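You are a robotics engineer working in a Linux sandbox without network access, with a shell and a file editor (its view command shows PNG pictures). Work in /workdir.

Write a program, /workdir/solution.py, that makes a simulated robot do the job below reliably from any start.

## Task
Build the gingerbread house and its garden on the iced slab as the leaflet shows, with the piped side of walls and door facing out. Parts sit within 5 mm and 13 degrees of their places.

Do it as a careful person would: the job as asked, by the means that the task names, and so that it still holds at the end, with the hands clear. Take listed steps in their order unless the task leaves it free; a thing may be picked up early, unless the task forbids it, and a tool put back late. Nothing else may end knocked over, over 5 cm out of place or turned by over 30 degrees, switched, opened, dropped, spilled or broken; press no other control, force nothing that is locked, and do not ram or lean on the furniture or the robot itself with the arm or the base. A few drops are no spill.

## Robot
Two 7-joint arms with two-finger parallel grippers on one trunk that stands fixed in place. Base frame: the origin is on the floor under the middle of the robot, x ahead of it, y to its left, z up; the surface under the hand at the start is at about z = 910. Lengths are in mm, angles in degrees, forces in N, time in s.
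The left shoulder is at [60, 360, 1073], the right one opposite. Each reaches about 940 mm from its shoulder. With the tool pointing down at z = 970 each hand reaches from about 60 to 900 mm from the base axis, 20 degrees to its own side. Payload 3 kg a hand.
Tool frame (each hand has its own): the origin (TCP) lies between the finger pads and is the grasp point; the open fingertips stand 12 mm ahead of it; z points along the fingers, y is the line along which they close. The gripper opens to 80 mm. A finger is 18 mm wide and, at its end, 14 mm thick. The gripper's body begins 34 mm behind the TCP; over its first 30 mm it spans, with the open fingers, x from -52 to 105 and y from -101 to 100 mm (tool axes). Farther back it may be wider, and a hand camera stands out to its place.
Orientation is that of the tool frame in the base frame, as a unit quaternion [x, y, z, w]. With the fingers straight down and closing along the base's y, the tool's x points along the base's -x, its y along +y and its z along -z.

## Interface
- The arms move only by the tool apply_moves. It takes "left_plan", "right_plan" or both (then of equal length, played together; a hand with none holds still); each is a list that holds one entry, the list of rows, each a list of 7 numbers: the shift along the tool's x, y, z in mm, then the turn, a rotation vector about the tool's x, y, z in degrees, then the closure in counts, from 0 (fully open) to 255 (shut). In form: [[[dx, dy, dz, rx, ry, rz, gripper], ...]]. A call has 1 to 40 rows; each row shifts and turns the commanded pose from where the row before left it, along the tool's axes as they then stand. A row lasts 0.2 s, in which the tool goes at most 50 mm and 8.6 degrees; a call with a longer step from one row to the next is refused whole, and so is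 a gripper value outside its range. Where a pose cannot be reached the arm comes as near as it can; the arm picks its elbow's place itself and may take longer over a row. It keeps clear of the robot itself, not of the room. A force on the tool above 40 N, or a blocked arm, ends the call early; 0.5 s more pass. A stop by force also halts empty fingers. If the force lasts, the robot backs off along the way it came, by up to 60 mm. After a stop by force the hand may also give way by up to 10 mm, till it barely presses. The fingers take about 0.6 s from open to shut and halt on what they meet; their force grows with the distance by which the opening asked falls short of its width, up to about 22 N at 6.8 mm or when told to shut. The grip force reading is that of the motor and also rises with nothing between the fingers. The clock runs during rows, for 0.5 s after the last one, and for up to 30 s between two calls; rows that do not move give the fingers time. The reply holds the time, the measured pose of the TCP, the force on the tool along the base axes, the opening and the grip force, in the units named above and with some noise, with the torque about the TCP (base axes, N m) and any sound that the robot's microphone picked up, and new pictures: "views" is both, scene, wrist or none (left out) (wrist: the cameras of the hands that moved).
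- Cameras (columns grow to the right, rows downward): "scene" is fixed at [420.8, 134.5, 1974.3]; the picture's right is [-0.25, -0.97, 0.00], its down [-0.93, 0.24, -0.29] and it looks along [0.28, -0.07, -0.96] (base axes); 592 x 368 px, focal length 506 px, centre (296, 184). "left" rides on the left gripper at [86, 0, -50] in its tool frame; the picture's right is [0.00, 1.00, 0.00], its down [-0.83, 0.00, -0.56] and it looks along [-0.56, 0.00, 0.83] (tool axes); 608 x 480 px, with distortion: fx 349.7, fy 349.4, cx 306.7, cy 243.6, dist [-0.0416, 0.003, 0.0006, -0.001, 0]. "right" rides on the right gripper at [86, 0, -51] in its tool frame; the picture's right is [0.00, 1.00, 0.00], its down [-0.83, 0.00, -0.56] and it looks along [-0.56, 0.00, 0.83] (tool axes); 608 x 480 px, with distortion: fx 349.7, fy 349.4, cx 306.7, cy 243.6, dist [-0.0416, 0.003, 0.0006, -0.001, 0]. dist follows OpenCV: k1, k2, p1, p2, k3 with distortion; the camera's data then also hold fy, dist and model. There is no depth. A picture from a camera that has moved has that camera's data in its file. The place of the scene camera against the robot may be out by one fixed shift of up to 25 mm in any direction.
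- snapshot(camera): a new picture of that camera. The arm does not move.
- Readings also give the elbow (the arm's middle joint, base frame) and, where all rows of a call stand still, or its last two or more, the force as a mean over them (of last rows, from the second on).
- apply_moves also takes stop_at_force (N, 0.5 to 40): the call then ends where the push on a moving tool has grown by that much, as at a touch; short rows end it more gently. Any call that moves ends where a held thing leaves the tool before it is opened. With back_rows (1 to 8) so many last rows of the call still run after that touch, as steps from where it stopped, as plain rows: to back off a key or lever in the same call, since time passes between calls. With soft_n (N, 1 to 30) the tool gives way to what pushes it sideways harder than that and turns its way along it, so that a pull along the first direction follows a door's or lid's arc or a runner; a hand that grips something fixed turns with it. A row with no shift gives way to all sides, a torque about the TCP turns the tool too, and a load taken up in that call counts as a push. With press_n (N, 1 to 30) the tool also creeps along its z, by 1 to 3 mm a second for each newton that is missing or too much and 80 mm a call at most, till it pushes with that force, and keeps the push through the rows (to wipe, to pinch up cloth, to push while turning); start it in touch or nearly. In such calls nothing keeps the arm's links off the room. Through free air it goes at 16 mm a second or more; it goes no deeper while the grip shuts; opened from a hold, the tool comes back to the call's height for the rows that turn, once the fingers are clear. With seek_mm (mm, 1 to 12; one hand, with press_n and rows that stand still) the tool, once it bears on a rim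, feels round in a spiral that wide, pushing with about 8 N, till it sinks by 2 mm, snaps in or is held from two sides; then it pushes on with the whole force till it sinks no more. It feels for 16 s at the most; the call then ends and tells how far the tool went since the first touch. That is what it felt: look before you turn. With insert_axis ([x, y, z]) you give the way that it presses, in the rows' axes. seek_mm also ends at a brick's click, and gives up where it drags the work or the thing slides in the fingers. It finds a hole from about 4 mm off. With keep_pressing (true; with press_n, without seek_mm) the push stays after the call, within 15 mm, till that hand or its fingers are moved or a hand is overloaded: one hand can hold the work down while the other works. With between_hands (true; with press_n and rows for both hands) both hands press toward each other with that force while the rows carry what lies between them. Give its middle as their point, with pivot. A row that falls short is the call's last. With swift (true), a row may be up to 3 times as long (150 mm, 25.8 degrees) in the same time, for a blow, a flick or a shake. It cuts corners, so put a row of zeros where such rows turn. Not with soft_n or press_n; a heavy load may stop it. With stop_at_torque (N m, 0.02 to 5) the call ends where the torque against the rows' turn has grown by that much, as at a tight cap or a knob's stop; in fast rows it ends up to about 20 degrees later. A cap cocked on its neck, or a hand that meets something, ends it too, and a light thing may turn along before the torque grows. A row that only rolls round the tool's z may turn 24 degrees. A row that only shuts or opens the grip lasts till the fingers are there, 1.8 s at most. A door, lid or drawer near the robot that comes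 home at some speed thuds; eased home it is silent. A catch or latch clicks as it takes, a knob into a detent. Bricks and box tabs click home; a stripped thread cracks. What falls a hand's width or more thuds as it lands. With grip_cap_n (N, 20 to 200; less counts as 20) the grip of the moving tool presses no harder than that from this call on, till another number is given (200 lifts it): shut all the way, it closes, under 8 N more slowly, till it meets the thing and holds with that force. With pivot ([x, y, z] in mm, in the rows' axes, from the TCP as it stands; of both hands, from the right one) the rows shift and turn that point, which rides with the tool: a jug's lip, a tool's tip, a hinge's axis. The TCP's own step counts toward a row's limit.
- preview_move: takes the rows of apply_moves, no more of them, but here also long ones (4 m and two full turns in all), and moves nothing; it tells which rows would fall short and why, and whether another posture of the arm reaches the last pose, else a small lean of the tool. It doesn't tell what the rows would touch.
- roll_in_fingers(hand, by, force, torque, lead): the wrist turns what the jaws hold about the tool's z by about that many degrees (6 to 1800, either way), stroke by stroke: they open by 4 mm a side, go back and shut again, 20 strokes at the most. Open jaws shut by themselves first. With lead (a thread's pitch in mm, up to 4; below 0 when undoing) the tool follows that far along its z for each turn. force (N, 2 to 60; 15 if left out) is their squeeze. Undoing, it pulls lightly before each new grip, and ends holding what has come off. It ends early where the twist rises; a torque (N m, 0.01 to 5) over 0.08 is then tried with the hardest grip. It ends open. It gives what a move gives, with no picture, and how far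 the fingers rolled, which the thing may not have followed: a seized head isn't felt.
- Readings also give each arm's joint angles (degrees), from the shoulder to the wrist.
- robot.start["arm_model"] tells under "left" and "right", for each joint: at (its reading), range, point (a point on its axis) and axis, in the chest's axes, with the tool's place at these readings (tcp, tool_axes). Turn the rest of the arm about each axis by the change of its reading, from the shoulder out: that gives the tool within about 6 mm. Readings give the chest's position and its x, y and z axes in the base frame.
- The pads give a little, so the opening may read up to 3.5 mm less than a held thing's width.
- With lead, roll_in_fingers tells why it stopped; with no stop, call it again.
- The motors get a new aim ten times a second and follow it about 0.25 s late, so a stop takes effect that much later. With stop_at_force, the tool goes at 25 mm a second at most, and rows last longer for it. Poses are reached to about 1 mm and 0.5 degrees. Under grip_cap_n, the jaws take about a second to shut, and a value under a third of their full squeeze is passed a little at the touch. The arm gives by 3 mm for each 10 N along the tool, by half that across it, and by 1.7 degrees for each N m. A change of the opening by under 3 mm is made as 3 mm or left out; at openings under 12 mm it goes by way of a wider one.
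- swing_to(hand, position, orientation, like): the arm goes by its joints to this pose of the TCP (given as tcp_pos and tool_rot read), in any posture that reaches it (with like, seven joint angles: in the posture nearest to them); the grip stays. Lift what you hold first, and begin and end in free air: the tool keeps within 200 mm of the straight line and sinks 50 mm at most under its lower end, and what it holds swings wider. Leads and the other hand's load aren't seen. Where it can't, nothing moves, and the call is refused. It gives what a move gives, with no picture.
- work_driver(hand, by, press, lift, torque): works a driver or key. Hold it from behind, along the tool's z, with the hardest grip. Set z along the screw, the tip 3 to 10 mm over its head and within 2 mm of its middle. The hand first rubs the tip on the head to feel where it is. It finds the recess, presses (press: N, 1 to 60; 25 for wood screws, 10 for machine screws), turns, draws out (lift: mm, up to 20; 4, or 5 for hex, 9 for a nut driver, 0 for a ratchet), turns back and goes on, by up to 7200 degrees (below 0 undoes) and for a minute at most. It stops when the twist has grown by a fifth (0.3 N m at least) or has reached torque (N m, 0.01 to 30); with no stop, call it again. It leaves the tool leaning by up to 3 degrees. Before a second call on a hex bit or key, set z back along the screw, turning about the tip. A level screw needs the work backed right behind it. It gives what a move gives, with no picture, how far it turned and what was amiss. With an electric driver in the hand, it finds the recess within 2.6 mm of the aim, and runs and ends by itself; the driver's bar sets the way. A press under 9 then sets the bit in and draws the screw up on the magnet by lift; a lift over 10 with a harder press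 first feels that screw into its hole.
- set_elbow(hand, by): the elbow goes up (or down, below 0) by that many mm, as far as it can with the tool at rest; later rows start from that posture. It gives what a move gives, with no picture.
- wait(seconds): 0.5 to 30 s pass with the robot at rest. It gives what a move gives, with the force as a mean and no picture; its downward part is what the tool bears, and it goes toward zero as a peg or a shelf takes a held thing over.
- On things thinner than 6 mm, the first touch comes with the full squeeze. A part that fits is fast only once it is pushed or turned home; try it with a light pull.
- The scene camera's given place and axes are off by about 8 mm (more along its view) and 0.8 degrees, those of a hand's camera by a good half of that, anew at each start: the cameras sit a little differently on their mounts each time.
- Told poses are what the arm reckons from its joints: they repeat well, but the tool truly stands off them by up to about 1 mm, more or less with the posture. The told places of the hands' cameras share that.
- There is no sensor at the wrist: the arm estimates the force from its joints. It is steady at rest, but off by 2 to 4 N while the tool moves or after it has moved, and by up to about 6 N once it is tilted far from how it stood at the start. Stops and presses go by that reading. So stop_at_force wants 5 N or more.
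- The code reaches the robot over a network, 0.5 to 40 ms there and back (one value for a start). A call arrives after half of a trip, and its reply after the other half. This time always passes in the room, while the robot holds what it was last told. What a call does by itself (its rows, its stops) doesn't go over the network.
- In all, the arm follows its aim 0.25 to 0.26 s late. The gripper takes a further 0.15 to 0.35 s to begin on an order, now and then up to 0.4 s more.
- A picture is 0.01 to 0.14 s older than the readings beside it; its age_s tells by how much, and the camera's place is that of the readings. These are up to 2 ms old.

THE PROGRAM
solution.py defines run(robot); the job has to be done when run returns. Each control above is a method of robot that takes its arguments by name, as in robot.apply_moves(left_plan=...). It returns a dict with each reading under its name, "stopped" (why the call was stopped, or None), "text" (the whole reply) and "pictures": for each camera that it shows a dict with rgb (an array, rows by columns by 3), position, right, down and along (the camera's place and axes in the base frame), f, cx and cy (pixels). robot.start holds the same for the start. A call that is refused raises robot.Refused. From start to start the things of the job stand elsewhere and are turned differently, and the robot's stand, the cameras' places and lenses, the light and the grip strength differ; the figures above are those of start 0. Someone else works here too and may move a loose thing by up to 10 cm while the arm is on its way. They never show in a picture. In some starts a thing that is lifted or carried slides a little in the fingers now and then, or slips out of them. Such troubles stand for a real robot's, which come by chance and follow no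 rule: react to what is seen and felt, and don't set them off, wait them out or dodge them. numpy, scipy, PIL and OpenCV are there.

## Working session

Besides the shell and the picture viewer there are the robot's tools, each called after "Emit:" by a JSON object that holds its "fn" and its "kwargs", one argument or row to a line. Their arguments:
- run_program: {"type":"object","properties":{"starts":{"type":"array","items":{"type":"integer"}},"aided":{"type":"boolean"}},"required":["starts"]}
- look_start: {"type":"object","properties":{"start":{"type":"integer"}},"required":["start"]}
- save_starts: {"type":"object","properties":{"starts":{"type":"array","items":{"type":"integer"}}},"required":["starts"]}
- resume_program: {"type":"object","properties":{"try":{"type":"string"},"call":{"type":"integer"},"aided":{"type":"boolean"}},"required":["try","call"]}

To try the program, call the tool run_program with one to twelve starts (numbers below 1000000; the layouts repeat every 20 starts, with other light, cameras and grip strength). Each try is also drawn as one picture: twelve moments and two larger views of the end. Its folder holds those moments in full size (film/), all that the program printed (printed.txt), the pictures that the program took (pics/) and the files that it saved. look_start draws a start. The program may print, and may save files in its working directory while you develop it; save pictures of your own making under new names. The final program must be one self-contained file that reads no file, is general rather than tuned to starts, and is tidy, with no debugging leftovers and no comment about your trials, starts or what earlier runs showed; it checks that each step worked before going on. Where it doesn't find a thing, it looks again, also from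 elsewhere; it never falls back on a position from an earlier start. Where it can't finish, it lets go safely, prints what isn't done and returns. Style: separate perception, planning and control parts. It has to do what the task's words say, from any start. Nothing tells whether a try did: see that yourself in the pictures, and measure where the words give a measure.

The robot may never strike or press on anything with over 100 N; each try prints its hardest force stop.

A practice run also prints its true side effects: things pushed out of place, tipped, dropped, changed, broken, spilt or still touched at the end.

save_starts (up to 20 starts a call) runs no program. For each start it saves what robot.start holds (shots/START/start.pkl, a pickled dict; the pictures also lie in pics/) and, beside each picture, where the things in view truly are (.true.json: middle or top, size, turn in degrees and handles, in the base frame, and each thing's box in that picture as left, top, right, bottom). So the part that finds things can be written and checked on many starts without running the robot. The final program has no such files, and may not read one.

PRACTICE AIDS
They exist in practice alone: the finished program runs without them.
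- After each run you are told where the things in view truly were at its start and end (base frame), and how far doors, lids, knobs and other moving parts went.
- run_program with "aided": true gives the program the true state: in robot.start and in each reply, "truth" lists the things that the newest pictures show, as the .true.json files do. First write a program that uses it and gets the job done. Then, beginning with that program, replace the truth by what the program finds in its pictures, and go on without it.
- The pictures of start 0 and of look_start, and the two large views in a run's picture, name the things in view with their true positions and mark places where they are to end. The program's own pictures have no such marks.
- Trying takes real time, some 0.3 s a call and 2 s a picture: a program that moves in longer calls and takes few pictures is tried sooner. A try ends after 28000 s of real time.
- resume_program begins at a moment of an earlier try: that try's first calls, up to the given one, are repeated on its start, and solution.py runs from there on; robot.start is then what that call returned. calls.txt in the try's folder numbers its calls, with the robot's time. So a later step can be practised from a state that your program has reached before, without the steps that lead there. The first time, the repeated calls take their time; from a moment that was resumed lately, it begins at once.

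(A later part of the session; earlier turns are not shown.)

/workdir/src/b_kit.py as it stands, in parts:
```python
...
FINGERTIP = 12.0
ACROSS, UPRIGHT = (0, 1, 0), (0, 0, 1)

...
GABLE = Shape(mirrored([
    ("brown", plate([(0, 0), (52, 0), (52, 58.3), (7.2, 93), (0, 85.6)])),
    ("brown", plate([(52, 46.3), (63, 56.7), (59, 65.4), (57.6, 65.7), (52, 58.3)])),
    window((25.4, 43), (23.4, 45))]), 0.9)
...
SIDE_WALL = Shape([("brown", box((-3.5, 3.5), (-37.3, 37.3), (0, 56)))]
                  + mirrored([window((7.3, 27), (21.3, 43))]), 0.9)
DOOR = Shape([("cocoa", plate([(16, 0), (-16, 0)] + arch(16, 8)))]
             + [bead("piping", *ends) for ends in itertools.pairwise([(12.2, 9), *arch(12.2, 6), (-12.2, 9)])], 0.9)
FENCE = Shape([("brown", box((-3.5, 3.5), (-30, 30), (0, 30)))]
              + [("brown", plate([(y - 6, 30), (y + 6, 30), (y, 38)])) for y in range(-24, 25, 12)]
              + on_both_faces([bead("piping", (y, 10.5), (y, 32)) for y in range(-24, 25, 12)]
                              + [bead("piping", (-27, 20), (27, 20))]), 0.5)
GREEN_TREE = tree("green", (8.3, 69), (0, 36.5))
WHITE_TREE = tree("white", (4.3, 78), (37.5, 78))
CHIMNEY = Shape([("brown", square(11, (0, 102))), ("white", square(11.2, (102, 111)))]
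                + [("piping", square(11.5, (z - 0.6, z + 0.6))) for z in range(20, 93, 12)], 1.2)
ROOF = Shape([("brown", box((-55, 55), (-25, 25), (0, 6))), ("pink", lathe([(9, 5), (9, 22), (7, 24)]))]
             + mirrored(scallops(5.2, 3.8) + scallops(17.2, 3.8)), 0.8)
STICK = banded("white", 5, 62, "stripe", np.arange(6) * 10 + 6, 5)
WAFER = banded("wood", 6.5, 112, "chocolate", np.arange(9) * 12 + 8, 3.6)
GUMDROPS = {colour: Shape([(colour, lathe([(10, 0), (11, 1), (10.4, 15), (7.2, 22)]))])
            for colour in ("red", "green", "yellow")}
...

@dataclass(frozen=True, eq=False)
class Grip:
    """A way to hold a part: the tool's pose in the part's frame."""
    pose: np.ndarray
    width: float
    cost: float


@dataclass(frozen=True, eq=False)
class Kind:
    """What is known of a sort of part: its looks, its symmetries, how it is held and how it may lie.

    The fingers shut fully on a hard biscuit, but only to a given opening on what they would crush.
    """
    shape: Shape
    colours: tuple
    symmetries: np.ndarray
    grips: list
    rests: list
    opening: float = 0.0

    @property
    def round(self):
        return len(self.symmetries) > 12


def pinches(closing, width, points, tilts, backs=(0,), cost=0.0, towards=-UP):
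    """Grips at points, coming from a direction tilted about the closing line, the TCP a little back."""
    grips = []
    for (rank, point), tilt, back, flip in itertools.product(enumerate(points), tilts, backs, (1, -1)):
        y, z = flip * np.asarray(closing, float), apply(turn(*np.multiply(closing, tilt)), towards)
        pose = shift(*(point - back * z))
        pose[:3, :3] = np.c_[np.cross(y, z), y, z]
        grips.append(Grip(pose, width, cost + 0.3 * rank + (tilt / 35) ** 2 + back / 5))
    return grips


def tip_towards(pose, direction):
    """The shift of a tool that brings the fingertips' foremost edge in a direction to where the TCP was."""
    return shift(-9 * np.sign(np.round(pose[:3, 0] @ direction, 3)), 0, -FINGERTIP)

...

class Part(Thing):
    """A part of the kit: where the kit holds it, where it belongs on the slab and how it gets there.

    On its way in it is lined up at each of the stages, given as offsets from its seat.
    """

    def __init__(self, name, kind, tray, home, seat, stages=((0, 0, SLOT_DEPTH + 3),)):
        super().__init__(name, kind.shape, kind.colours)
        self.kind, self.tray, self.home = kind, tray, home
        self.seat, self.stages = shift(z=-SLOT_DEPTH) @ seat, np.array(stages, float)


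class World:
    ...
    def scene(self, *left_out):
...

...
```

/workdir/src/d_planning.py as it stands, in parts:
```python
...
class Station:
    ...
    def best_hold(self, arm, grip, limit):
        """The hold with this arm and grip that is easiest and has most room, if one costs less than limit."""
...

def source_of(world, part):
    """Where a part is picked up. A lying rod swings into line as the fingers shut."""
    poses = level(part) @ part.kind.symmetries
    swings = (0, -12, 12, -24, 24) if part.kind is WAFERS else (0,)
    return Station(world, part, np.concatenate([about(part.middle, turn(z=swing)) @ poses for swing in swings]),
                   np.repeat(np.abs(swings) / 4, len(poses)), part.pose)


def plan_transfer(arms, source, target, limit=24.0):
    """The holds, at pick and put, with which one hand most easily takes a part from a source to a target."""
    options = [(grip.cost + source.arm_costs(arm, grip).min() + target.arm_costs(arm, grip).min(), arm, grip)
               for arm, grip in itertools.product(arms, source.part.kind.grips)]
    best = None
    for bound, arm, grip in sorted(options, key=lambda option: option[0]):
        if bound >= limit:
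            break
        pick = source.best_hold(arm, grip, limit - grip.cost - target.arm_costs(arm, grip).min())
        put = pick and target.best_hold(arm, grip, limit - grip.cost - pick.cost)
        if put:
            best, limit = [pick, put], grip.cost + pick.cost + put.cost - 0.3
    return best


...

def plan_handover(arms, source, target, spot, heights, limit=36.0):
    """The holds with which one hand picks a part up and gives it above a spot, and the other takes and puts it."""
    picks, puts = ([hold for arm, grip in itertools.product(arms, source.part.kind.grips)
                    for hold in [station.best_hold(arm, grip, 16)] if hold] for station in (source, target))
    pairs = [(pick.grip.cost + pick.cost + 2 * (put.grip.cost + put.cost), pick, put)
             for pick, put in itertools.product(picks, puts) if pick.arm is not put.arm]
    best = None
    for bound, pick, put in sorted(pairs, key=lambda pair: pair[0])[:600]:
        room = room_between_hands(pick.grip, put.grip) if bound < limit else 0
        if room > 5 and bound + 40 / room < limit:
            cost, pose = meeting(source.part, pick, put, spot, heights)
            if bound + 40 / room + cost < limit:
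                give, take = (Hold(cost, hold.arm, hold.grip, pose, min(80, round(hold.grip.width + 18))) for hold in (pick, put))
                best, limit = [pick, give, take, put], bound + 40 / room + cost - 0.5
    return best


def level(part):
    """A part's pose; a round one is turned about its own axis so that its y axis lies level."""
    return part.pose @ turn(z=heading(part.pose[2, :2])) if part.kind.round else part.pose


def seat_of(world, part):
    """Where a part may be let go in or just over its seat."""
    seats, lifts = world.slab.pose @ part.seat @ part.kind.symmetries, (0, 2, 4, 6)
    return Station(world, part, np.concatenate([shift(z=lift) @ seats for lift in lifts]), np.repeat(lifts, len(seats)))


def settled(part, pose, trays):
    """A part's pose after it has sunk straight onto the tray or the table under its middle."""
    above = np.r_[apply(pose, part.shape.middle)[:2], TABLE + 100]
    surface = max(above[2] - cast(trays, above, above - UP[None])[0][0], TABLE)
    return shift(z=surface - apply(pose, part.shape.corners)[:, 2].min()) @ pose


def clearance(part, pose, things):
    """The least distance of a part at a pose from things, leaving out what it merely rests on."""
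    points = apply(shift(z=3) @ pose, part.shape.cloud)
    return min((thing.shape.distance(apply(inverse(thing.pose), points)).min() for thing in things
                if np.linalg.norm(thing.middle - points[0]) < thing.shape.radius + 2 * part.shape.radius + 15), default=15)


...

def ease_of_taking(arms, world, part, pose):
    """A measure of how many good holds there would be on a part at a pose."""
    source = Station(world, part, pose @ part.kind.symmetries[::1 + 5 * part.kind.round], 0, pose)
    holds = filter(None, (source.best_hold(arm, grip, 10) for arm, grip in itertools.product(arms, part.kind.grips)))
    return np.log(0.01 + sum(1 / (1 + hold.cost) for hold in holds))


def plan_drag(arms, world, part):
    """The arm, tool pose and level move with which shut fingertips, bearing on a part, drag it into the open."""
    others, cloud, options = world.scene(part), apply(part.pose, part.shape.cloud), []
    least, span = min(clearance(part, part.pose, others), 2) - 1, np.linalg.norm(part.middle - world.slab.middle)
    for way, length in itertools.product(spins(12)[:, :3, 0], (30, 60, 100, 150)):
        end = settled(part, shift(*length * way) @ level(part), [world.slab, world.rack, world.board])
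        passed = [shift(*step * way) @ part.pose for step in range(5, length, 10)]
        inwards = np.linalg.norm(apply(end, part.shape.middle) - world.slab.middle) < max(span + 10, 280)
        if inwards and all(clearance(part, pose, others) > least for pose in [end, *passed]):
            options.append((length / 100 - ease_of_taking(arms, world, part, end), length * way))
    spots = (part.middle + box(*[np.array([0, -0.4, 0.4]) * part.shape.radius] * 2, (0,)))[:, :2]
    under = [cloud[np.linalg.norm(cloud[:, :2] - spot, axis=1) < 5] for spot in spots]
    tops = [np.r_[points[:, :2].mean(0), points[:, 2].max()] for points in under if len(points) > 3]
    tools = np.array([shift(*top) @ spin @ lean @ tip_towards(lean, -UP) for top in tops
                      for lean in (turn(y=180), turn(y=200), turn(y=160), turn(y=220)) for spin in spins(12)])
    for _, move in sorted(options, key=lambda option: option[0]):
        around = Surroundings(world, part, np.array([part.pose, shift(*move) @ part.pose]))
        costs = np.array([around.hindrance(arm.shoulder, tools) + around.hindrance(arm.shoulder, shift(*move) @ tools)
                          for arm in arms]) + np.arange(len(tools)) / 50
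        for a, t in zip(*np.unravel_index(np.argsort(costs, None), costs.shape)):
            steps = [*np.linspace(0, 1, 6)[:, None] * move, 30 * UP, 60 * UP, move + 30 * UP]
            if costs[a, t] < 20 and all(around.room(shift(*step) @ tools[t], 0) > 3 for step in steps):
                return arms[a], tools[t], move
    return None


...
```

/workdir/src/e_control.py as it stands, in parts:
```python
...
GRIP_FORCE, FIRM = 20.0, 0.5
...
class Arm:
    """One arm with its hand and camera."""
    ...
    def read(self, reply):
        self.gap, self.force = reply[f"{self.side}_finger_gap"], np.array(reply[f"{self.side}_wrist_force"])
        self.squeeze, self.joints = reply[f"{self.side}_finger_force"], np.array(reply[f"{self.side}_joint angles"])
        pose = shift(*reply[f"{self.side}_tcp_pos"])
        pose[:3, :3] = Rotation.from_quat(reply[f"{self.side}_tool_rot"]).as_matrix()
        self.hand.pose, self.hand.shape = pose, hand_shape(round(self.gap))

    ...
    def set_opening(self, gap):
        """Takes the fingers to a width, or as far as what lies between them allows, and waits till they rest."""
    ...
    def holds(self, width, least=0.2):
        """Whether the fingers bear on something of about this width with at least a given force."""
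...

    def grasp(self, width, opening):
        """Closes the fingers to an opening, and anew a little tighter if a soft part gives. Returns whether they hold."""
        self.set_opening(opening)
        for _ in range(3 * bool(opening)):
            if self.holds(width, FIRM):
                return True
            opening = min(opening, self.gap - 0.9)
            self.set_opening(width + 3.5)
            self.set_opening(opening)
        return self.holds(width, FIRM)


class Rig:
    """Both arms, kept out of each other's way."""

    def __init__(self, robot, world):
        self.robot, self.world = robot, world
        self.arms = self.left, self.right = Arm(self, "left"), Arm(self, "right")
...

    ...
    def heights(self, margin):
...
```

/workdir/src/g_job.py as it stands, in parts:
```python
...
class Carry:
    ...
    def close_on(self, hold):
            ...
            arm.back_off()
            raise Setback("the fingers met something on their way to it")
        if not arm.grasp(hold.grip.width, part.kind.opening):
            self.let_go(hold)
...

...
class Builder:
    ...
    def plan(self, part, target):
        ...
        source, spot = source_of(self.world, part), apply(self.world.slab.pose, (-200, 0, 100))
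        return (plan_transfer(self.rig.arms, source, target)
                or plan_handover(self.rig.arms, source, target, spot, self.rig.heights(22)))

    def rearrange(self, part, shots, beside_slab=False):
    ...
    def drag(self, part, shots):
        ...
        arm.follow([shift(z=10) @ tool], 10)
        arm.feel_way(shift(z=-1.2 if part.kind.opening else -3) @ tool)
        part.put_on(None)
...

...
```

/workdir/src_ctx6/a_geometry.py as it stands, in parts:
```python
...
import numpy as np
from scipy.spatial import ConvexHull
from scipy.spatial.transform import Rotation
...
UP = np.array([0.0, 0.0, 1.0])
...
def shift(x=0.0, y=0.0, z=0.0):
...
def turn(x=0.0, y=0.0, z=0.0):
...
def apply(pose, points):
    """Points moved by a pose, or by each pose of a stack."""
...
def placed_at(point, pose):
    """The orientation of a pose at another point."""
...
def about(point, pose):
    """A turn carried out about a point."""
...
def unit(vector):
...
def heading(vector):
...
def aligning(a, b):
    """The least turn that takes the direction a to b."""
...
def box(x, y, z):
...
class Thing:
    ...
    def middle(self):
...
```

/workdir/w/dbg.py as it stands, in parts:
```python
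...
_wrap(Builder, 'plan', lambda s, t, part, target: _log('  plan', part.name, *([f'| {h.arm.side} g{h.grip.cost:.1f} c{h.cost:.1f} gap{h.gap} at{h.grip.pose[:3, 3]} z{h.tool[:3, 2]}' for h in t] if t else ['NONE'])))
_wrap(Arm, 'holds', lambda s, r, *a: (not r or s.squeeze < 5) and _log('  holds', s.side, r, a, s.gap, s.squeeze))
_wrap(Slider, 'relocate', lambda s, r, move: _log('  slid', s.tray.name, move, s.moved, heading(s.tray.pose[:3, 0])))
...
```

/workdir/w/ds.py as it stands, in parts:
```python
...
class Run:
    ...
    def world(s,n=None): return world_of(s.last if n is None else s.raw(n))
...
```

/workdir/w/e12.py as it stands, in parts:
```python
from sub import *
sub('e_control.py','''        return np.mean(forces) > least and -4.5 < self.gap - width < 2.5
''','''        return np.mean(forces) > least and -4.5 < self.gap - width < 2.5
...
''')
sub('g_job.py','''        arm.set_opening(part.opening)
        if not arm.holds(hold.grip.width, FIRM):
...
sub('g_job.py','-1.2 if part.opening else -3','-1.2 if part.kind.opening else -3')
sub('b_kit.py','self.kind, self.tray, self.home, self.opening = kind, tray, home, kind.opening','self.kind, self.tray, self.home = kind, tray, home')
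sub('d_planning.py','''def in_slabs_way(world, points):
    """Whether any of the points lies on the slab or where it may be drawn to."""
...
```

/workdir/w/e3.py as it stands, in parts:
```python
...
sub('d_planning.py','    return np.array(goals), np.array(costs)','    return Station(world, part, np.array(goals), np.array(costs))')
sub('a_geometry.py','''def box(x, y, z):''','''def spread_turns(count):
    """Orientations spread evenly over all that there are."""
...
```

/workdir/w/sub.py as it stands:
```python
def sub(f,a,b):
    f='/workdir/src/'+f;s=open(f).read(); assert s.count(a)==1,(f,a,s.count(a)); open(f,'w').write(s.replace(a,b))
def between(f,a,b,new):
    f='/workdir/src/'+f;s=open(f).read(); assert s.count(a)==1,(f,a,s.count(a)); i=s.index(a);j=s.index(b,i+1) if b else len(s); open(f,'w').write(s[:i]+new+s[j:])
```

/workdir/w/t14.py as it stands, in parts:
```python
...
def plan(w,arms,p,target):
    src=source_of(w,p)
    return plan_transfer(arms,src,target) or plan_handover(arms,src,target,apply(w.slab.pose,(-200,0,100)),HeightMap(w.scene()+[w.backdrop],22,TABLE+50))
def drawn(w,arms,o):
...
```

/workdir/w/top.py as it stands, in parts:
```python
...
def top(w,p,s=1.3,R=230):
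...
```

View /workdir/pics/v.png

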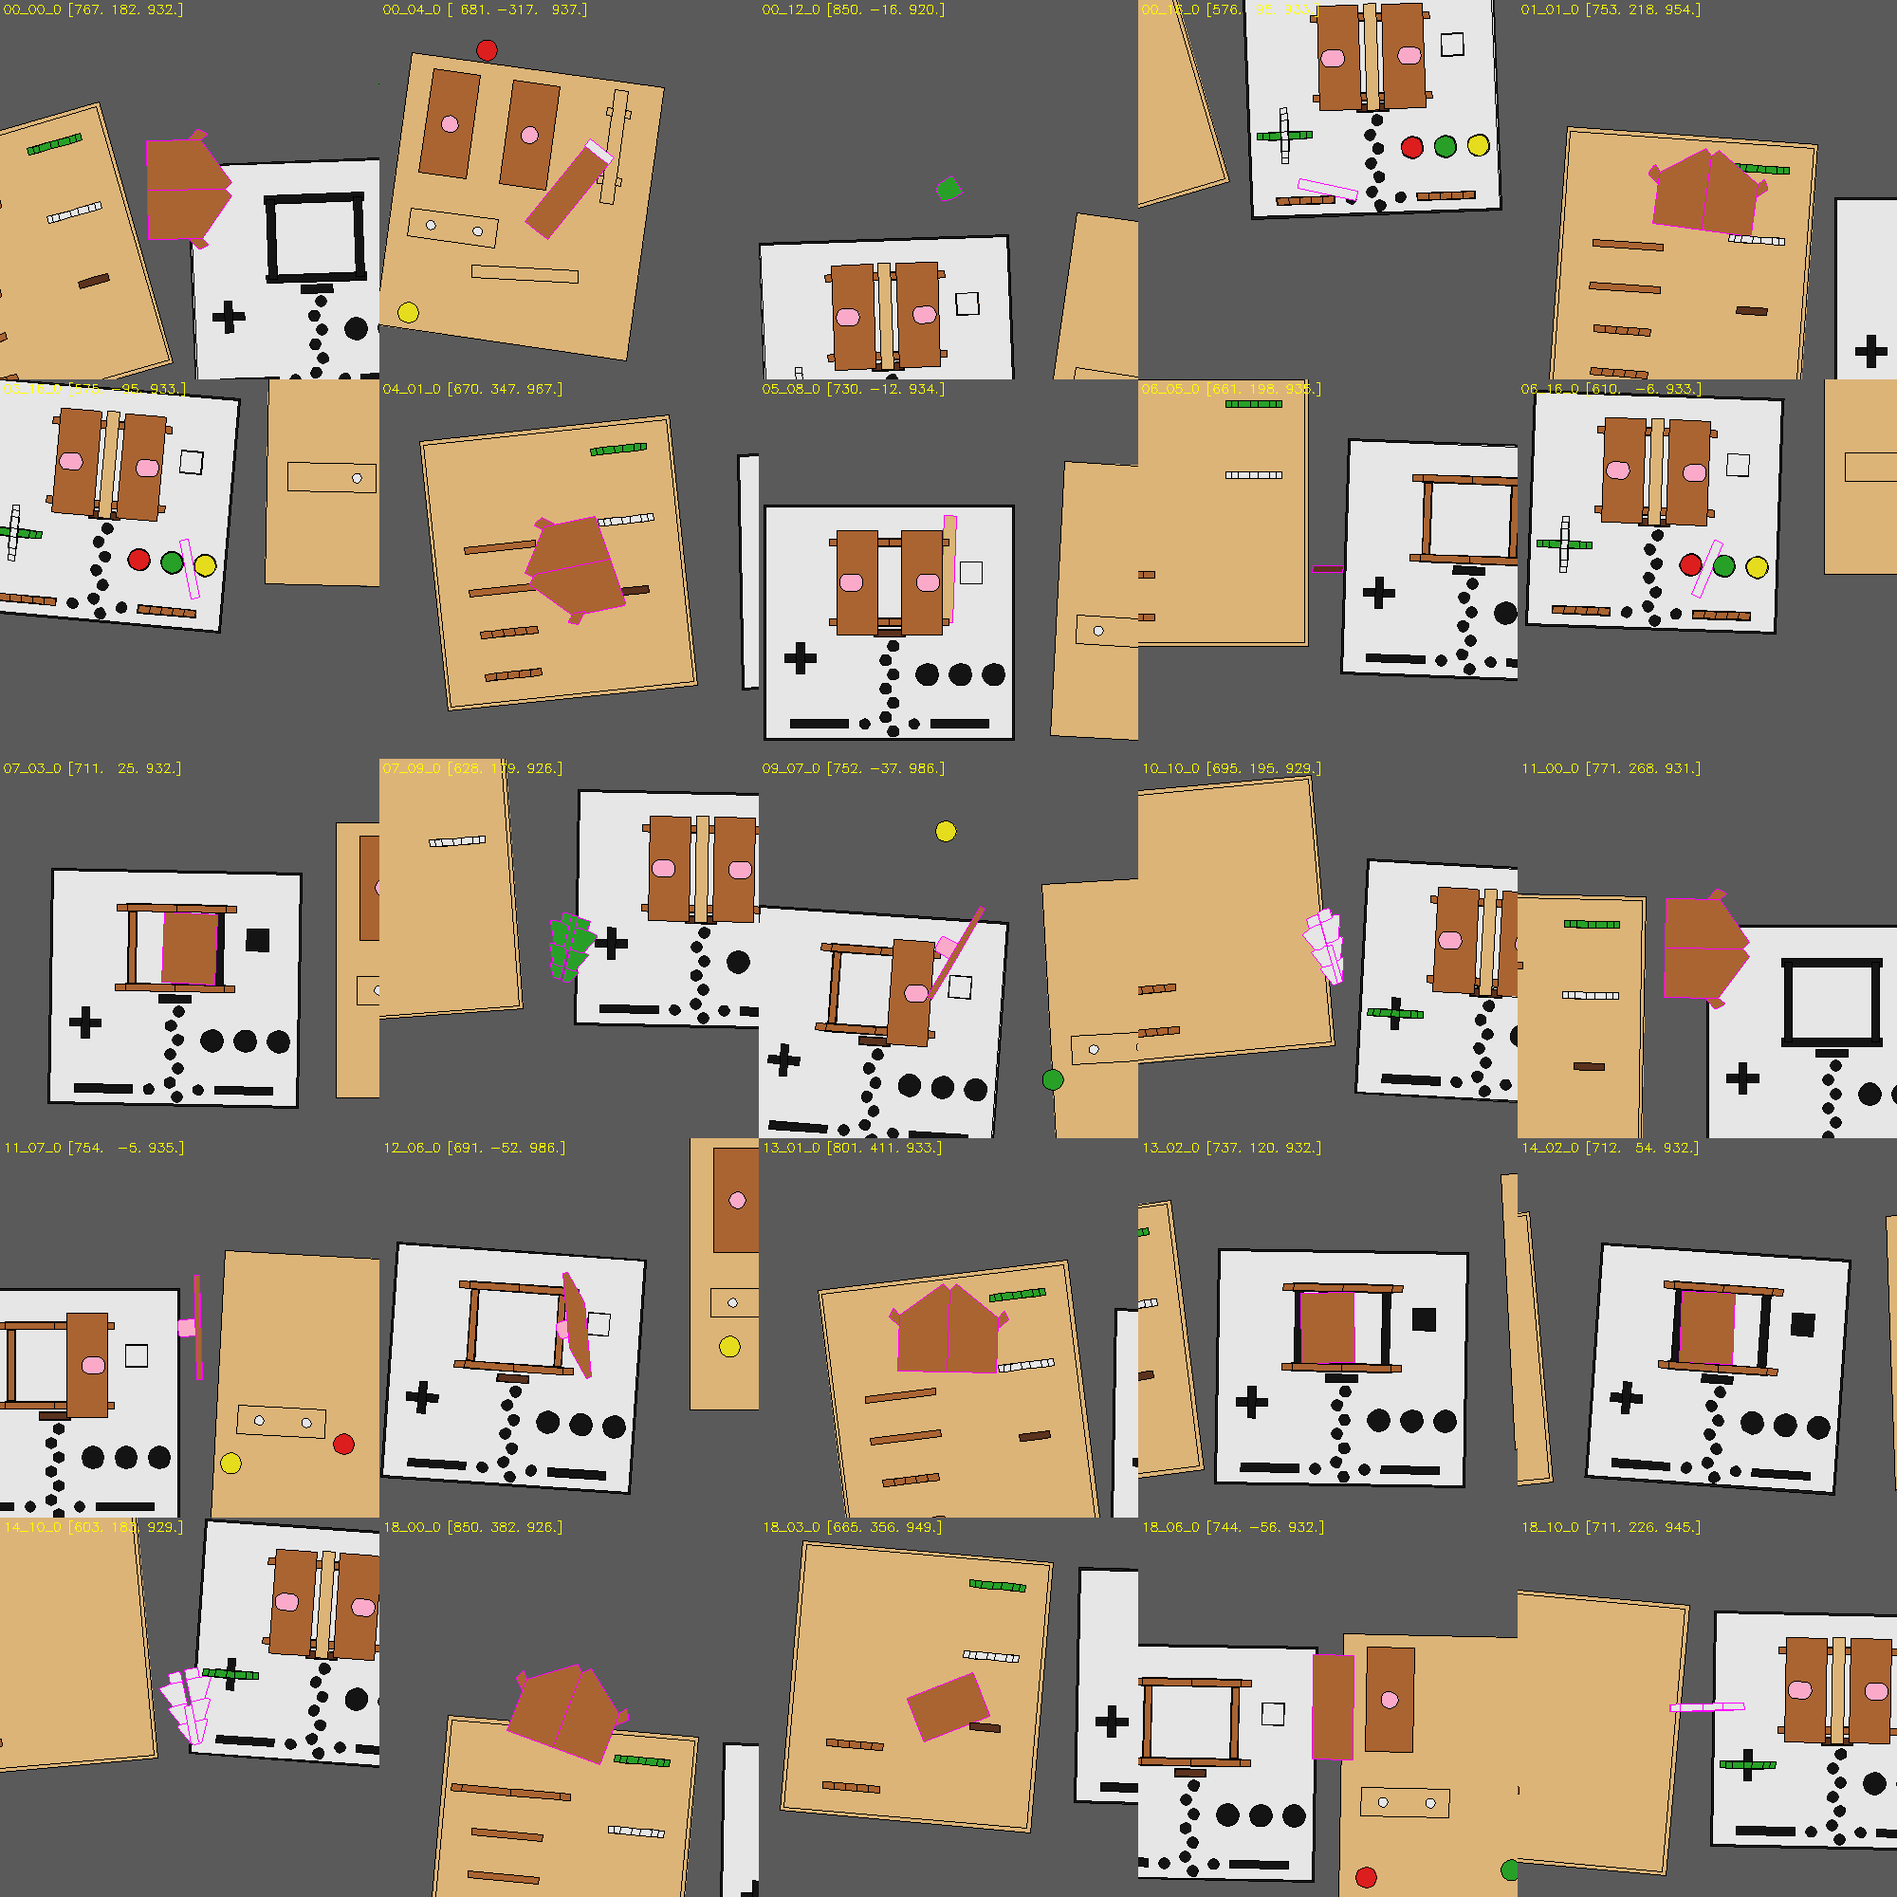

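```bash
cd /workdir; cp -r src src_ctx8; cd w; cat > e13.py <<'E'
from sub import *
between('b_kit.py','''@dataclass(frozen=True, eq=False)
class Kind:''','''class Part(Thing):''','''@dataclass(frozen=True, eq=False)
class Kind:
    """What is known of a sort of part: its looks, its symmetries, how it is held and how it may lie.

    Its grips are made for setting it in. Its spans are the places where it can be pinched at all,
    each given as closing line, width and middle. The fingers shut fully on a hard biscuit, but
    only to a given opening on what they would crush.
    """
    shape: Shape
    colours: tuple
    symmetries: np.ndarray
    grips: list
    spans: list
    rests: list
    opening: float = 0.0

    @property
    def round(self):
        return len(self.symmetries) > 12


def pinches(closing, width, points, tilts, backs=(0,), cost=0.0, towards=-UP):
    """Grips at points, coming from a direction tilted about the closing line, the TCP a little back."""
    grips = []
    for (rank, point), tilt, back, flip in itertools.product(enumerate(points), tilts, backs, (1, -1)):
        y, z = flip * np.asarray(closing, float), apply(turn(*np.multiply(closing, tilt)), towards)
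        pose = shift(*(point - back * z))
        pose[:3, :3] = np.c_[np.cross(y, z), y, z]
        grips.append(Grip(pose, width, cost + 0.3 * rank + (tilt / 35) ** 2 + back / 5))
    return grips


def spins(count):
    return np.array([turn(z=360 * k / count) for k in range(count)])


def rod_symmetries(length):
    return np.concatenate([spins(24), spins(24) @ about((0, 0, length / 2), turn(y=180))])


def by_faces(points):
    return pinches(FACING, 7, points, range(-45, 46, 15))


def by_edges(width, points):
    return pinches(ACROSS, width, points, (-15, 15, *range(-60, 61, 10)), cost=1.0)


def across(width, heights):
    return [(ACROSS, width, (0, 0, z)) for z in heights]


def upright(height, places):
    return [(UPRIGHT, height, (0, y, height / 2)) for y in places]


def faces(places, heights):
    return [(FACING, 7, point) for point in box((0,), places, heights)]


FLAT_RESTS = [turn(), turn(y=90), turn(y=-90)]
TREE_SPANS = across(58.5, [13]) + across(46.5, [36]) + across(32, [0.5]) + faces((-11, 11), (10, 28, 46)) + faces([0], [62])
GABLES = Kind(GABLE, ("brown", "piping"), spins(1), by_faces([(0, 0, 72), (0, 0, 78), (0, -20, 66), (0, 20, 66)]),
              upright(66, (-50, 50)) + faces((-42, -20, 0, 20, 42), (10, 32, 54)) + faces((-15, 15), [72]), FLAT_RESTS)
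SIDE_WALLS = Kind(SIDE_WALL, ("brown", "piping"), spins(1), by_faces([(0, 0, 43), (0, 0, 48), (0, -14, 46), (0, 14, 46)]),
                  across(74.6, (10, 28, 46)) + upright(56, (-30, -15, 0, 15, 30)) + faces((-27, 0, 27), (10, 28, 46)), FLAT_RESTS)
DOORS = Kind(DOOR, ("cocoa", "piping"), spins(1), by_edges(32, [(x, 0, z) for x in (-2, -4, -6, -7.5) for z in (27, 31)]),
             across(32, (4, 14, 24)) + upright(50, [0]) + faces((-7, 7), (8, 24, 38)), FLAT_RESTS)
FENCES = Kind(FENCE, ("brown", "piping"), spins(2), by_faces([(0, 0, 27)]) + by_edges(60, [(0, 0, 24), (0, 0, 28)]),
              across(60, (4, 22)) + upright(38, (-18, 6, 18)) + faces((-21, 0, 21), (9, 24)), FLAT_RESTS[:2])
GREEN_TREES = Kind(GREEN_TREE, ("green", "stripe"), spins(2), by_faces([(0, 0, 54), (0, 0, 60)]),
                   TREE_SPANS + upright(69, [0]), FLAT_RESTS[:2])
WHITE_TREES = Kind(WHITE_TREE, ("white", "stripe"), spins(2), by_faces([(0, 16, 54), (0, 16, 59), (0, 0, 68)]),
                   TREE_SPANS, FLAT_RESTS[:2])
CHIMNEYS = Kind(CHIMNEY, ("brown", "piping"), spins(4), pinches(ACROSS, 22, [(0, 0, 92), (0, 0, 100)], range(0, 61, 15)),
                across(22, (4, 15, 40, 65, 90, 106)), [turn(), turn(y=90)])
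ROOFS = Kind(ROOF, ("brown", "piping", "pink"), spins(2),
             [grip for spin in spins(12)[:6] for grip in
              pinches(spin[:3, 1], 18, [(0, 0, 17)], (0, -15, 15, -28, 28, -38, 38, -48, 48), backs=(4, 7, 9.5))],
             [(ACROSS, 50, (x, 0, 3)) for x in (-46, -25, 25, 46)]
             + [(UPRIGHT, 6, point) for point in box((-45, -25, 25, 45), (-14, 14), [3])], [turn(), turn(y=180)])
STICKS = Kind(STICK, ("stripe",), rod_symmetries(62), pinches(ACROSS, 10, [(0, 0, 49), (0, 0, 55)], range(0, 61, 15)),
              across(10, (3, 12, 31, 50, 59)), [turn(), turn(y=90)], 8.2)
WAFERS = Kind(WAFER, ("chocolate", "wood"), rod_symmetries(112),
              pinches(ACROSS, 13, [(0, 0, z) for z in (56, 44, 68, 32, 80)], range(0, 46, 15), backs=(7.5, 9), towards=FACING),
              across(13, (5, 20, 56, 92, 107)), [turn(y=90)], 12.3)
GUMDROP_KINDS = {colour: Kind(shape, (colour,), spins(24),
                              pinches(ACROSS, 21, [(0, 0, 10), (0, 0, 13)], range(0, 81, 10), backs=(7, 9))
                              + pinches(ACROSS, 21, [(0, 0, 10)], (0, 20, 40, 60), (7, 9), towards=UP),
                              across(21, [11]) + upright(22, [0]), [turn(), turn(y=90), turn(y=180)], 18.5)
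                 for colour, shape in GUMDROPS.items()}


''')
sub('b_kit.py','ACROSS, UPRIGHT = (0, 1, 0), (0, 0, 1)','FACING, ACROSS, UPRIGHT = np.eye(3)')
sub('d_planning.py','''def source_of(world, part):''','''def level(part):
    """A part's pose; one with several like sides is turned about its own axis so that its y axis lies most nearly level."""
    if part.kind.round:
        return part.pose @ turn(z=heading(part.pose[2, :2]))
    return min(part.pose @ part.kind.symmetries, key=lambda pose: abs(pose[2, 1]))


def tip_towards(pose, direction):
    """The shift of a tool that brings the fingertips' foremost edge in a direction to where the TCP was."""
    return shift(-9 * np.sign(np.round(pose[:3, 0] @ direction, 3)), 0, -FINGERTIP)


def spare_grips(part):
    """Grips from above on the spans of a part as it lies; the shallower ones stop just short of the table."""
    grips, down = [], -level(part)[2, :3]
    for closing, width, point in part.kind.spans:
        towards = unit(down - closing * (down @ closing))
        for depth in (2.3, 6) * bool(towards @ down > 0.6):
            grips += [Grip(shift(*depth * towards) @ grip.pose @ tip_towards(grip.pose, towards), width, grip.cost)
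                      for grip in pinches(closing, width, [point], range(-45, 46, 15), cost=4 - depth / 6, towards=towards)]
    return grips


def source_of(world, part):''')
between('d_planning.py','''def level(part):
    """A part's pose; a round one''','def seat_of','')
sub('d_planning.py','def plan_transfer(arms, source, target, limit=24.0):','def plan_transfer(arms, grips, source, target, limit=24.0):')
sub('d_planning.py','''for arm, grip in itertools.product(arms, source.part.kind.grips)]
    best = None''','''for arm, grip in itertools.product(arms, grips)]
    best = None''')
sub('d_planning.py','''def plan_handover(arms, source, target, spot, heights, limit=36.0):''','''def plan_handover(arms, grips, source, target, spot, heights, limit=36.0):''')
sub('d_planning.py','''    picks, puts = ([hold for arm, grip in itertools.product(arms, source.part.kind.grips)
                    for hold in [station.best_hold(arm, grip, 16)] if hold] for station in (source, target))
''','''    picks, puts = (list(filter(None, (station.best_hold(arm, grip, 16) for arm, grip in itertools.product(arms, choice))))
                   for station, choice in ((source, grips), (target, source.part.kind.grips)))
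''')
between('d_planning.py','def ease_of_taking','''    spots = (part.middle + box''','''def openness(arms, part, pose, obstacles):
    """How well a part lies for being taken, in mm: with room from the points that stand higher, and within easy reach."""
    points = apply(pose, part.shape.cloud)
    room = KDTree(obstacles[obstacles[:, 2] > points[:, 2].min() + 3, :2]).query(points[:, :2])[0].min()
    reach = min(np.linalg.norm(points.mean(0) - arm.shoulder) for arm in arms)
    return min(room, 70) - max(reach - 640, 0) / 3


def drag_moves(arms, world, part):
    """The level moves that bring a part into the open, over known table and past other things, best first."""
    others, trays = world.scene(part), [world.slab, world.rack, world.board]
    obstacles = np.vstack([apply(thing.pose, thing.shape.cloud) for thing in others])
    least, before = min(clearance(part, part.pose, others), 2) - 1.5, openness(arms, part, part.pose, obstacles)
    ups = apply(placed_at((0, 0, 0), part.pose @ part.kind.symmetries), [rest[2, :3] for rest in part.kind.rests])
    flat = about(part.middle, aligning(max(ups.reshape(-1, 3), key=lambda up: up[2]), UP)) @ part.pose
    options = []
    for way in np.vstack([(tray.pose @ spins(24 if tray is world.slab else 4))[:, :3, 0] for tray in trays]):
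        for length in range(10, 261, 10):
            end = settled(part, shift(*length * way) @ flat, trays)
            safe = np.abs(apply([end, part.pose], [part.shape.middle])[:, 0, :2] - (650, 0)) / (230, 420)
            if safe[0].max() > max(safe[1].max(), 1) or clearance(part, shift(*length * way) @ part.pose, others) < least:
                break
            gain = openness(arms, part, end, obstacles) - before
            options += [(length / 8 - gain, length * way)] * bool(gain > 5)
    return [move for _, move in sorted(options, key=lambda option: option[0])]


def plan_drag(arms, world, part):
    """The arm, tool pose and level move with which shut fingertips, bearing on a part, drag it into the open."""
    cloud = apply(part.pose, part.shape.cloud)
''')
sub('d_planning.py','apply([end, part.pose], [part.shape.middle])','apply(np.array([end, part.pose]), [part.shape.middle])')
sub('d_planning.py','''    for _, move in sorted(options, key=lambda option: option[0]):
        around''','''    for move in drag_moves(arms, world, part)[:40]:
        around''')
sub('a_geometry.py','from scipy.spatial import ConvexHull','from scipy.spatial import ConvexHull, KDTree')
sub('g_job.py','''        return (plan_transfer(self.rig.arms, source, target)
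                or plan_handover(self.rig.arms, source, target, spot, self.rig.heights(22)))
''','''        arms, grips = self.rig.arms, part.kind.grips + spare_grips(part)
        return (plan_transfer(arms, part.kind.grips, source, target, 12) or plan_transfer(arms, grips, source, target)
                or plan_handover(arms, grips, source, target, spot, self.rig.heights(22)))
''')
s=open('t14.py').read()
s=s.replace("return plan_transfer(arms,src,target) or plan_handover(arms,src,","g=p.kind.grips+spare_grips(p)\n    return plan_transfer(arms,p.kind.grips,src,target,12) or plan_transfer(arms,g,src,target) or plan_handover(arms,g,src,")
open('t14.py','w').write(s)
E
python e13.py; export OMP_NUM_THREADS=1; L=$(grep -v '^ok' mc0.txt | awk '{print $2}'); (python mc.py plan $(echo "$L" | head -13) > o1.txt 2>&1 & python mc.py plan $(echo "$L" | tail -13) > o2.txt 2>&1; wait); cat o1.txt o2.txt
```

```text
Traceback (most recent call last):
  File "/workdir/w/mc.py", line 82, in <module>
    for f in sys.argv[2:]: recover(f if '/' in f else f'drops/{f}.pkl')
                           ~~~~~~~^^^^^^^^^^^^^^^^^^^^^^^^^^^^^^^^^^^^^
  File "/workdir/w/mc.py", line 73, in recover
    try: b.install(p);res='ok';break
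         ~~~~~~~~~^^^
  File "S", line 2202, in install
  File "S", line 2150, in rearrange
  File "S", line 2154, in drag
  File "S", line 1293, in plan_drag
  File "S", line 1271, in drag_moves
  File "S", line 57, in placed_at
ValueError: could not broadcast input array from shape (3,) into shape (1,4)
Traceback (most recent call last):
  File "/workdir/w/mc.py", line 82, in <module>
    for f in sys.argv[2:]: recover(f if '/' in f else f'drops/{f}.pkl')
                           ~~~~~~~^^^^^^^^^^^^^^^^^^^^^^^^^^^^^^^^^^^^^
  File "/workdir/w/mc.py", line 73, in recover
    try: b.install(p);res='ok';break
         ~~~~~~~~~^^^
  File "S", line 2202, in install
  File "S", line 2150, in rearrange
  File "S", line 2154, in drag
  File "S", line 1293, in plan_drag
  File "S", line 1271, in drag_moves
  File "S", line 57, in placed_at
ValueError: could not broadcast input array from shape (3,) into shape (2,4)
```

```bash
cd /workdir/w; python - <<'E'
from sub import *
sub('d_planning.py','''    ups = apply(placed_at((0, 0, 0), part.pose @ part.kind.symmetries), [rest[2, :3] for rest in part.kind.rests])
    flat = about(part.middle, aligning(max(ups.reshape(-1, 3), key=lambda up: up[2]), UP)) @ part.pose
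''','''    ups = [pose[:3, :3] @ rest[2, :3] for pose in part.pose @ part.kind.symmetries for rest in part.kind.rests]
    flat = about(part.middle, aligning(max(ups, key=lambda up: up[2]), UP)) @ part.pose
''')
E
export OMP_NUM_THREADS=1; L=$(grep -v '^ok' mc0.txt | awk '{print $2}'); (timeout 570 python mc.py plan $(echo "$L" | head -13) > o1.txt 2>&1 & timeout 570 python mc.py plan $(echo "$L" | tail -13) > o2.txt 2>&1; wait); cat o1.txt o2.txt
```

```text
LOOP 00_00_0 plain gable [ 55 130   4] z67 x157 ([-19  -6]) ([-29  -9]) ([-38 -12]) ([-7 -7]) ([ -1 -10]) 25s
ok 00_04_0 chimney [ -48 -365    9] z90 x132 ([-22  20]) in:r3.8 3s
ok 00_12_0 green gumdrop [131 -70  -8] z92 x168 ([ 23 -77]) park:r19.1 ([-443   33]) in:r4.4 23s
STUCK 00_16_0 left stick [-138   50    5] z90 x105 12s
ok 01_01_0 star gable [ 90 267  26] z62 x152 ([18 68]) in:lH5.9 5s
ok 03_16_0 left stick [-102  -94    5] z90 x135 in:rH7.1 4s
ok 04_01_0 star gable [-35 312  39] z71 x29 in:lH4.7 1s
STUCK 05_08_0 wafer roll [ 14 -62   6] z90 x75 53s
ok 06_05_0 door [-57 149   7] z0 x90 ([-190    7]) in:r6.5 17s
ok 06_16_0 left stick [-101  -57    5] z90 x165 in:r9.4 2s
STUCK 07_03_0 right side wall [  0 -15   4] z90 x180 13s
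ok 07_09_0 green tree [-86 139  -2] z99 x36 park:l5.5 ([-198   21]) in:r10.6 2s
ok 09_07_0 left roof panel [ 50 -71  58] z90 x138 in:rH5.6 5s
STUCK 10_10_0 white tree [-15 169   1] z103 x51 ([-40  -3]) 9s
LOOP 11_00_0 plain gable [ 57 131   3] z68 x158 ([-19  -5]) ([-19  -5]) ([-19  -5]) ([-19  -5]) ([-19  -5]) 32s
ok 11_07_0 left roof panel [  40 -142    7] z90 x90 in:rH4.2 4s
ok 12_06_0 right roof panel [  4 -55  58] z78 x134 in:lH4.9 7s
STUCK 13_01_0 star gable [ 58 307   5] z90 x180 ([-5  9]) 5s
STUCK 13_02_0 left side wall [ 0 15  4] z90 x180 9s
STUCK 14_02_0 left side wall [ 0 14  4] z90 x180 13s
ok 14_10_0 white tree [-118  135    1] z83 x27 ([-160   -6]) in:l10.1 3s
STUCK 18_00_0 plain gable [116 295  -2] z105 x164 3s
ok 18_03_0 right side wall [-68 267  21] z54 x36 park:l4.2 ([-235 -376]) in:rH6.8 8s
STUCK 18_06_0 right roof panel [  18 -144    4] z142 x90 ([-140    2]) ([-180    3]) ([ 1 60]) 94s
ok 18_10_0 white tree [-20 138  17] z91 x91 in:lH11.8 2s
STUCK 19_16_0 left stick [ -62 -137  -13] z90 x75 8s
```

```bash
cd /workdir/w; export OMP_NUM_THREADS=1; (timeout 570 python t14.py 0 1 2 3 4 5 6 7 8 9 > o1.txt 2>&1 & timeout 570 python t14.py 10 11 12 13 14 15 16 17 18 19 > o2.txt 2>&1; wait); cat o1.txt o2.txt
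```

```text
0 [-8.  8.] r16 [0. 0.] r20 l1.6 l0.0 l0.0 l0.0 r0.0 l4.2 r1.8 r5.1 r9.2 l0.2 l1.2 r5.6 r4.4 r2.6 l0.5 l1.0 r0.9 r0.2 14s
1 park r2.0 [-80.  16.] r21 [0. 0.] r22 l1.6 l0.5 l0.0 l0.9 r0.0 l4.8 r1.6 r1.6 r7.5 l0.0 l1.2 r5.6 r4.5 r2.6 l1.4 l1.0 r0.2 r0.0 15s
2 park r1.8 [-96.  24.] r16 [-24.   0.] r27 l3.1 l0.4 l0.0 l0.9 r0.0 l4.5 r1.7 r1.6 r7.5 l1.7 l1.2 r5.6 r4.5 r2.6 l1.3 l1.0 r0.2 r0.0 15s
3 [-56.   8.] r18 [0. 0.] r18 l1.8 l0.1 l0.0 l0.6 r0.0 l4.3 r1.7 r3.6 r11.5 l0.0 l1.2 r5.6 r4.5 r2.6 l0.9 l1.0 r0.5 r0.0 15s
4 [-64.  16.] r15 [0. 0.] r46 l1.1 l0.0 l0.0 l0.1 r0.0 l4.4 r1.6 r4.8 r8.5 l0.0 l1.2 r5.6 r4.4 r2.6 l0.6 l1.0 r0.8 r0.1 13s
5 [-8.  0.] r30 [0. 0.] r30 l1.4 l0.0 l0.0 l0.0 r0.0 l4.4 r1.8 r5.4 r9.0 l2.8 l1.2 r5.7 r4.4 r2.6 l0.5 l1.0 r1.0 r0.3 13s
6 park r6.2 [-80.  16.] r26 [-32.   0.] r34 l2.0 l0.0 l0.0 l0.0 r0.0 l4.4 r1.8 r5.5 l9.2 l0.9 l1.2 r5.7 r4.4 r2.6 l0.4 l1.0 r1.0 r0.3 15s
7 [-16.   0.] r35 [0. 0.] r52 l1.0 l0.0 l0.0 l0.1 r0.0 l4.4 r1.7 r5.3 r8.9 l0.6 l1.2 r5.6 r4.4 r2.6 l0.5 l1.0 r0.9 r0.2 12s
8 park r2.3 [-32.   0.] r28 [0. 0.] r27 l1.1 l0.0 l0.0 l0.0 r0.0 l4.3 r1.8 r5.5 l7.5 l0.3 l1.2 r5.7 r4.4 r2.6 l0.4 l1.0 r1.0 r0.3 15s
9 [-24.   8.] r26 [0. 0.] r41 l0.9 l0.0 l0.0 l0.1 r0.0 l4.4 r1.6 r5.4 r8.8 l0.0 l1.2 r5.6 r4.4 r2.6 l0.5 l1.0 r0.9 r0.2 13s
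10 [-128.    0.] r19 [0. 0.] r24 l1.9 l0.0 l0.0 l0.2 r0.0 l4.3 r1.7 r4.4 r8.3 l1.1 l1.2 r5.6 r4.4 r2.6 l0.6 l1.0 r0.8 r0.1 13s
11 park l2.0 [0. 0.] r32 [0. 0.] r64 l0.5 l0.0 l0.0 l0.0 r0.7 l5.4 r2.8 l3.2 l7.8 l0.5 l1.2 r6.5 r5.0 r2.9 l0.2 l1.0 l1.0 r1.1 15s
12 [-104.   24.] r20 [-8.  0.] r49 l1.8 l0.0 l0.0 l0.4 r0.0 l4.4 r1.7 r3.5 r7.5 l0.7 l1.2 r5.6 r4.4 r2.6 l0.8 l1.0 r0.6 r0.0 13s
13 [-48.   8.] r11 [0. 0.] r12 l1.5 l0.0 l0.0 l0.0 r0.4 l4.4 r2.8 l7.5 r9.5 l0.5 l1.2 r6.2 r4.7 r2.6 l0.2 l1.0 r1.5 r0.8 15s
14 [-56.  16.] r21 [0. 0.] r33 l1.1 l0.0 l0.0 l0.1 r0.0 l4.4 r1.7 r5.6 r8.7 l0.0 l1.2 r5.6 r4.4 r2.6 l0.4 l1.0 r1.0 r0.3 13s
15 park r2.3 [-136.   16.] r17 [0. 0.] r17 l2.0 l0.1 l0.0 l0.5 r0.0 l4.3 r1.7 r3.3 r7.5 l1.1 l1.2 r5.6 r4.5 r2.6 l0.9 l1.0 r0.5 r0.0 15s
16 [-96.   8.] r22 [-24.   0.] r22 l2.3 l0.0 l0.0 l0.0 r0.2 l4.3 r2.0 l7.8 r9.2 l1.2 l1.2 r5.9 r4.4 r2.6 l0.2 l1.0 r1.3 r0.6 16s
17 [-32.   0.] r24 [0. 0.] r50 l0.9 l0.0 l0.0 l0.1 r0.0 l5.1 r1.6 r4.9 r8.5 l0.0 l1.2 r5.6 r4.4 r2.6 l0.6 l1.0 r0.8 r0.1 13s
18 [-16.   0.] r26 [0. 0.] r27 l0.6 l0.0 l0.0 l0.0 r0.2 l5.0 r2.1 l4.1 l9.7 l0.0 l1.2 r6.1 r4.5 r2.6 l0.2 l1.0 l1.3 r0.7 14s
19 [-48.   8.] r16 [0. 0.] r17 l2.3 l0.5 l0.1 l1.0 r0.0 l4.7 r1.7 r1.6 r7.5 l1.2 l1.2 r5.6 r4.5 r2.6 l1.5 l1.0 r0.2 r0.0 13s
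```

```bash
cd /workdir/w; python - <<'E'
from sub import *
sub('b_kit.py','''The fingers shut fully on a hard biscuit, but
    only to a given opening on what they would crush.''','''The fingers shut fully on a hard biscuit, but
    squeeze what they would crush only by so many millimetres.''')
sub('b_kit.py','    opening: float = 0.0\n','    squeeze: float = 0.0\n')
sub('b_kit.py','[turn(), turn(y=90)], 8.2)','[turn(), turn(y=90)], 1.8)')
sub('b_kit.py','[turn(y=90)], 12.3)','[turn(y=90)], 0.7)')
sub('b_kit.py','turn(y=180)], 18.5)','turn(y=180)], 2.5)')
between('e_control.py','    def grasp(self','class Rig','''    def grasp(self, width, squeeze):
        """Shuts the fingers, or squeezes a soft part, anew and a little tighter if it gives. Returns whether they hold."""
        opening = width - squeeze if squeeze else 0
        self.set_opening(opening)
        for _ in range(3 if squeeze else 0):
            if self.holds(width, FIRM):
                return True
            opening = min(opening, self.gap - 0.9)
            self.set_opening(width + 3.5)
            self.set_opening(opening)
        return self.holds(width, FIRM)


''')
sub('g_job.py','arm.grasp(hold.grip.width, part.kind.opening)','arm.grasp(hold.grip.width, part.kind.squeeze)')
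sub('g_job.py','if part.kind.opening else','if part.kind.squeeze else')
import re
f='/workdir/src/e_control.py';s=open(f).read();s=s.replace('self.squeeze','self.grip_force');open(f,'w').write(s)
f='/workdir/w/dbg.py';s=open(f).read();s=s.replace('s.squeeze','s.grip_force');open(f,'w').write(s)
E
cd ..; w/build.sh dbg
cd w; export OMP_NUM_THREADS=1; nohup nice -n 19 python mc.py plan drops/*_1.pkl > mc1.txt 2>&1 &
```

```text
2337 solution.py
```

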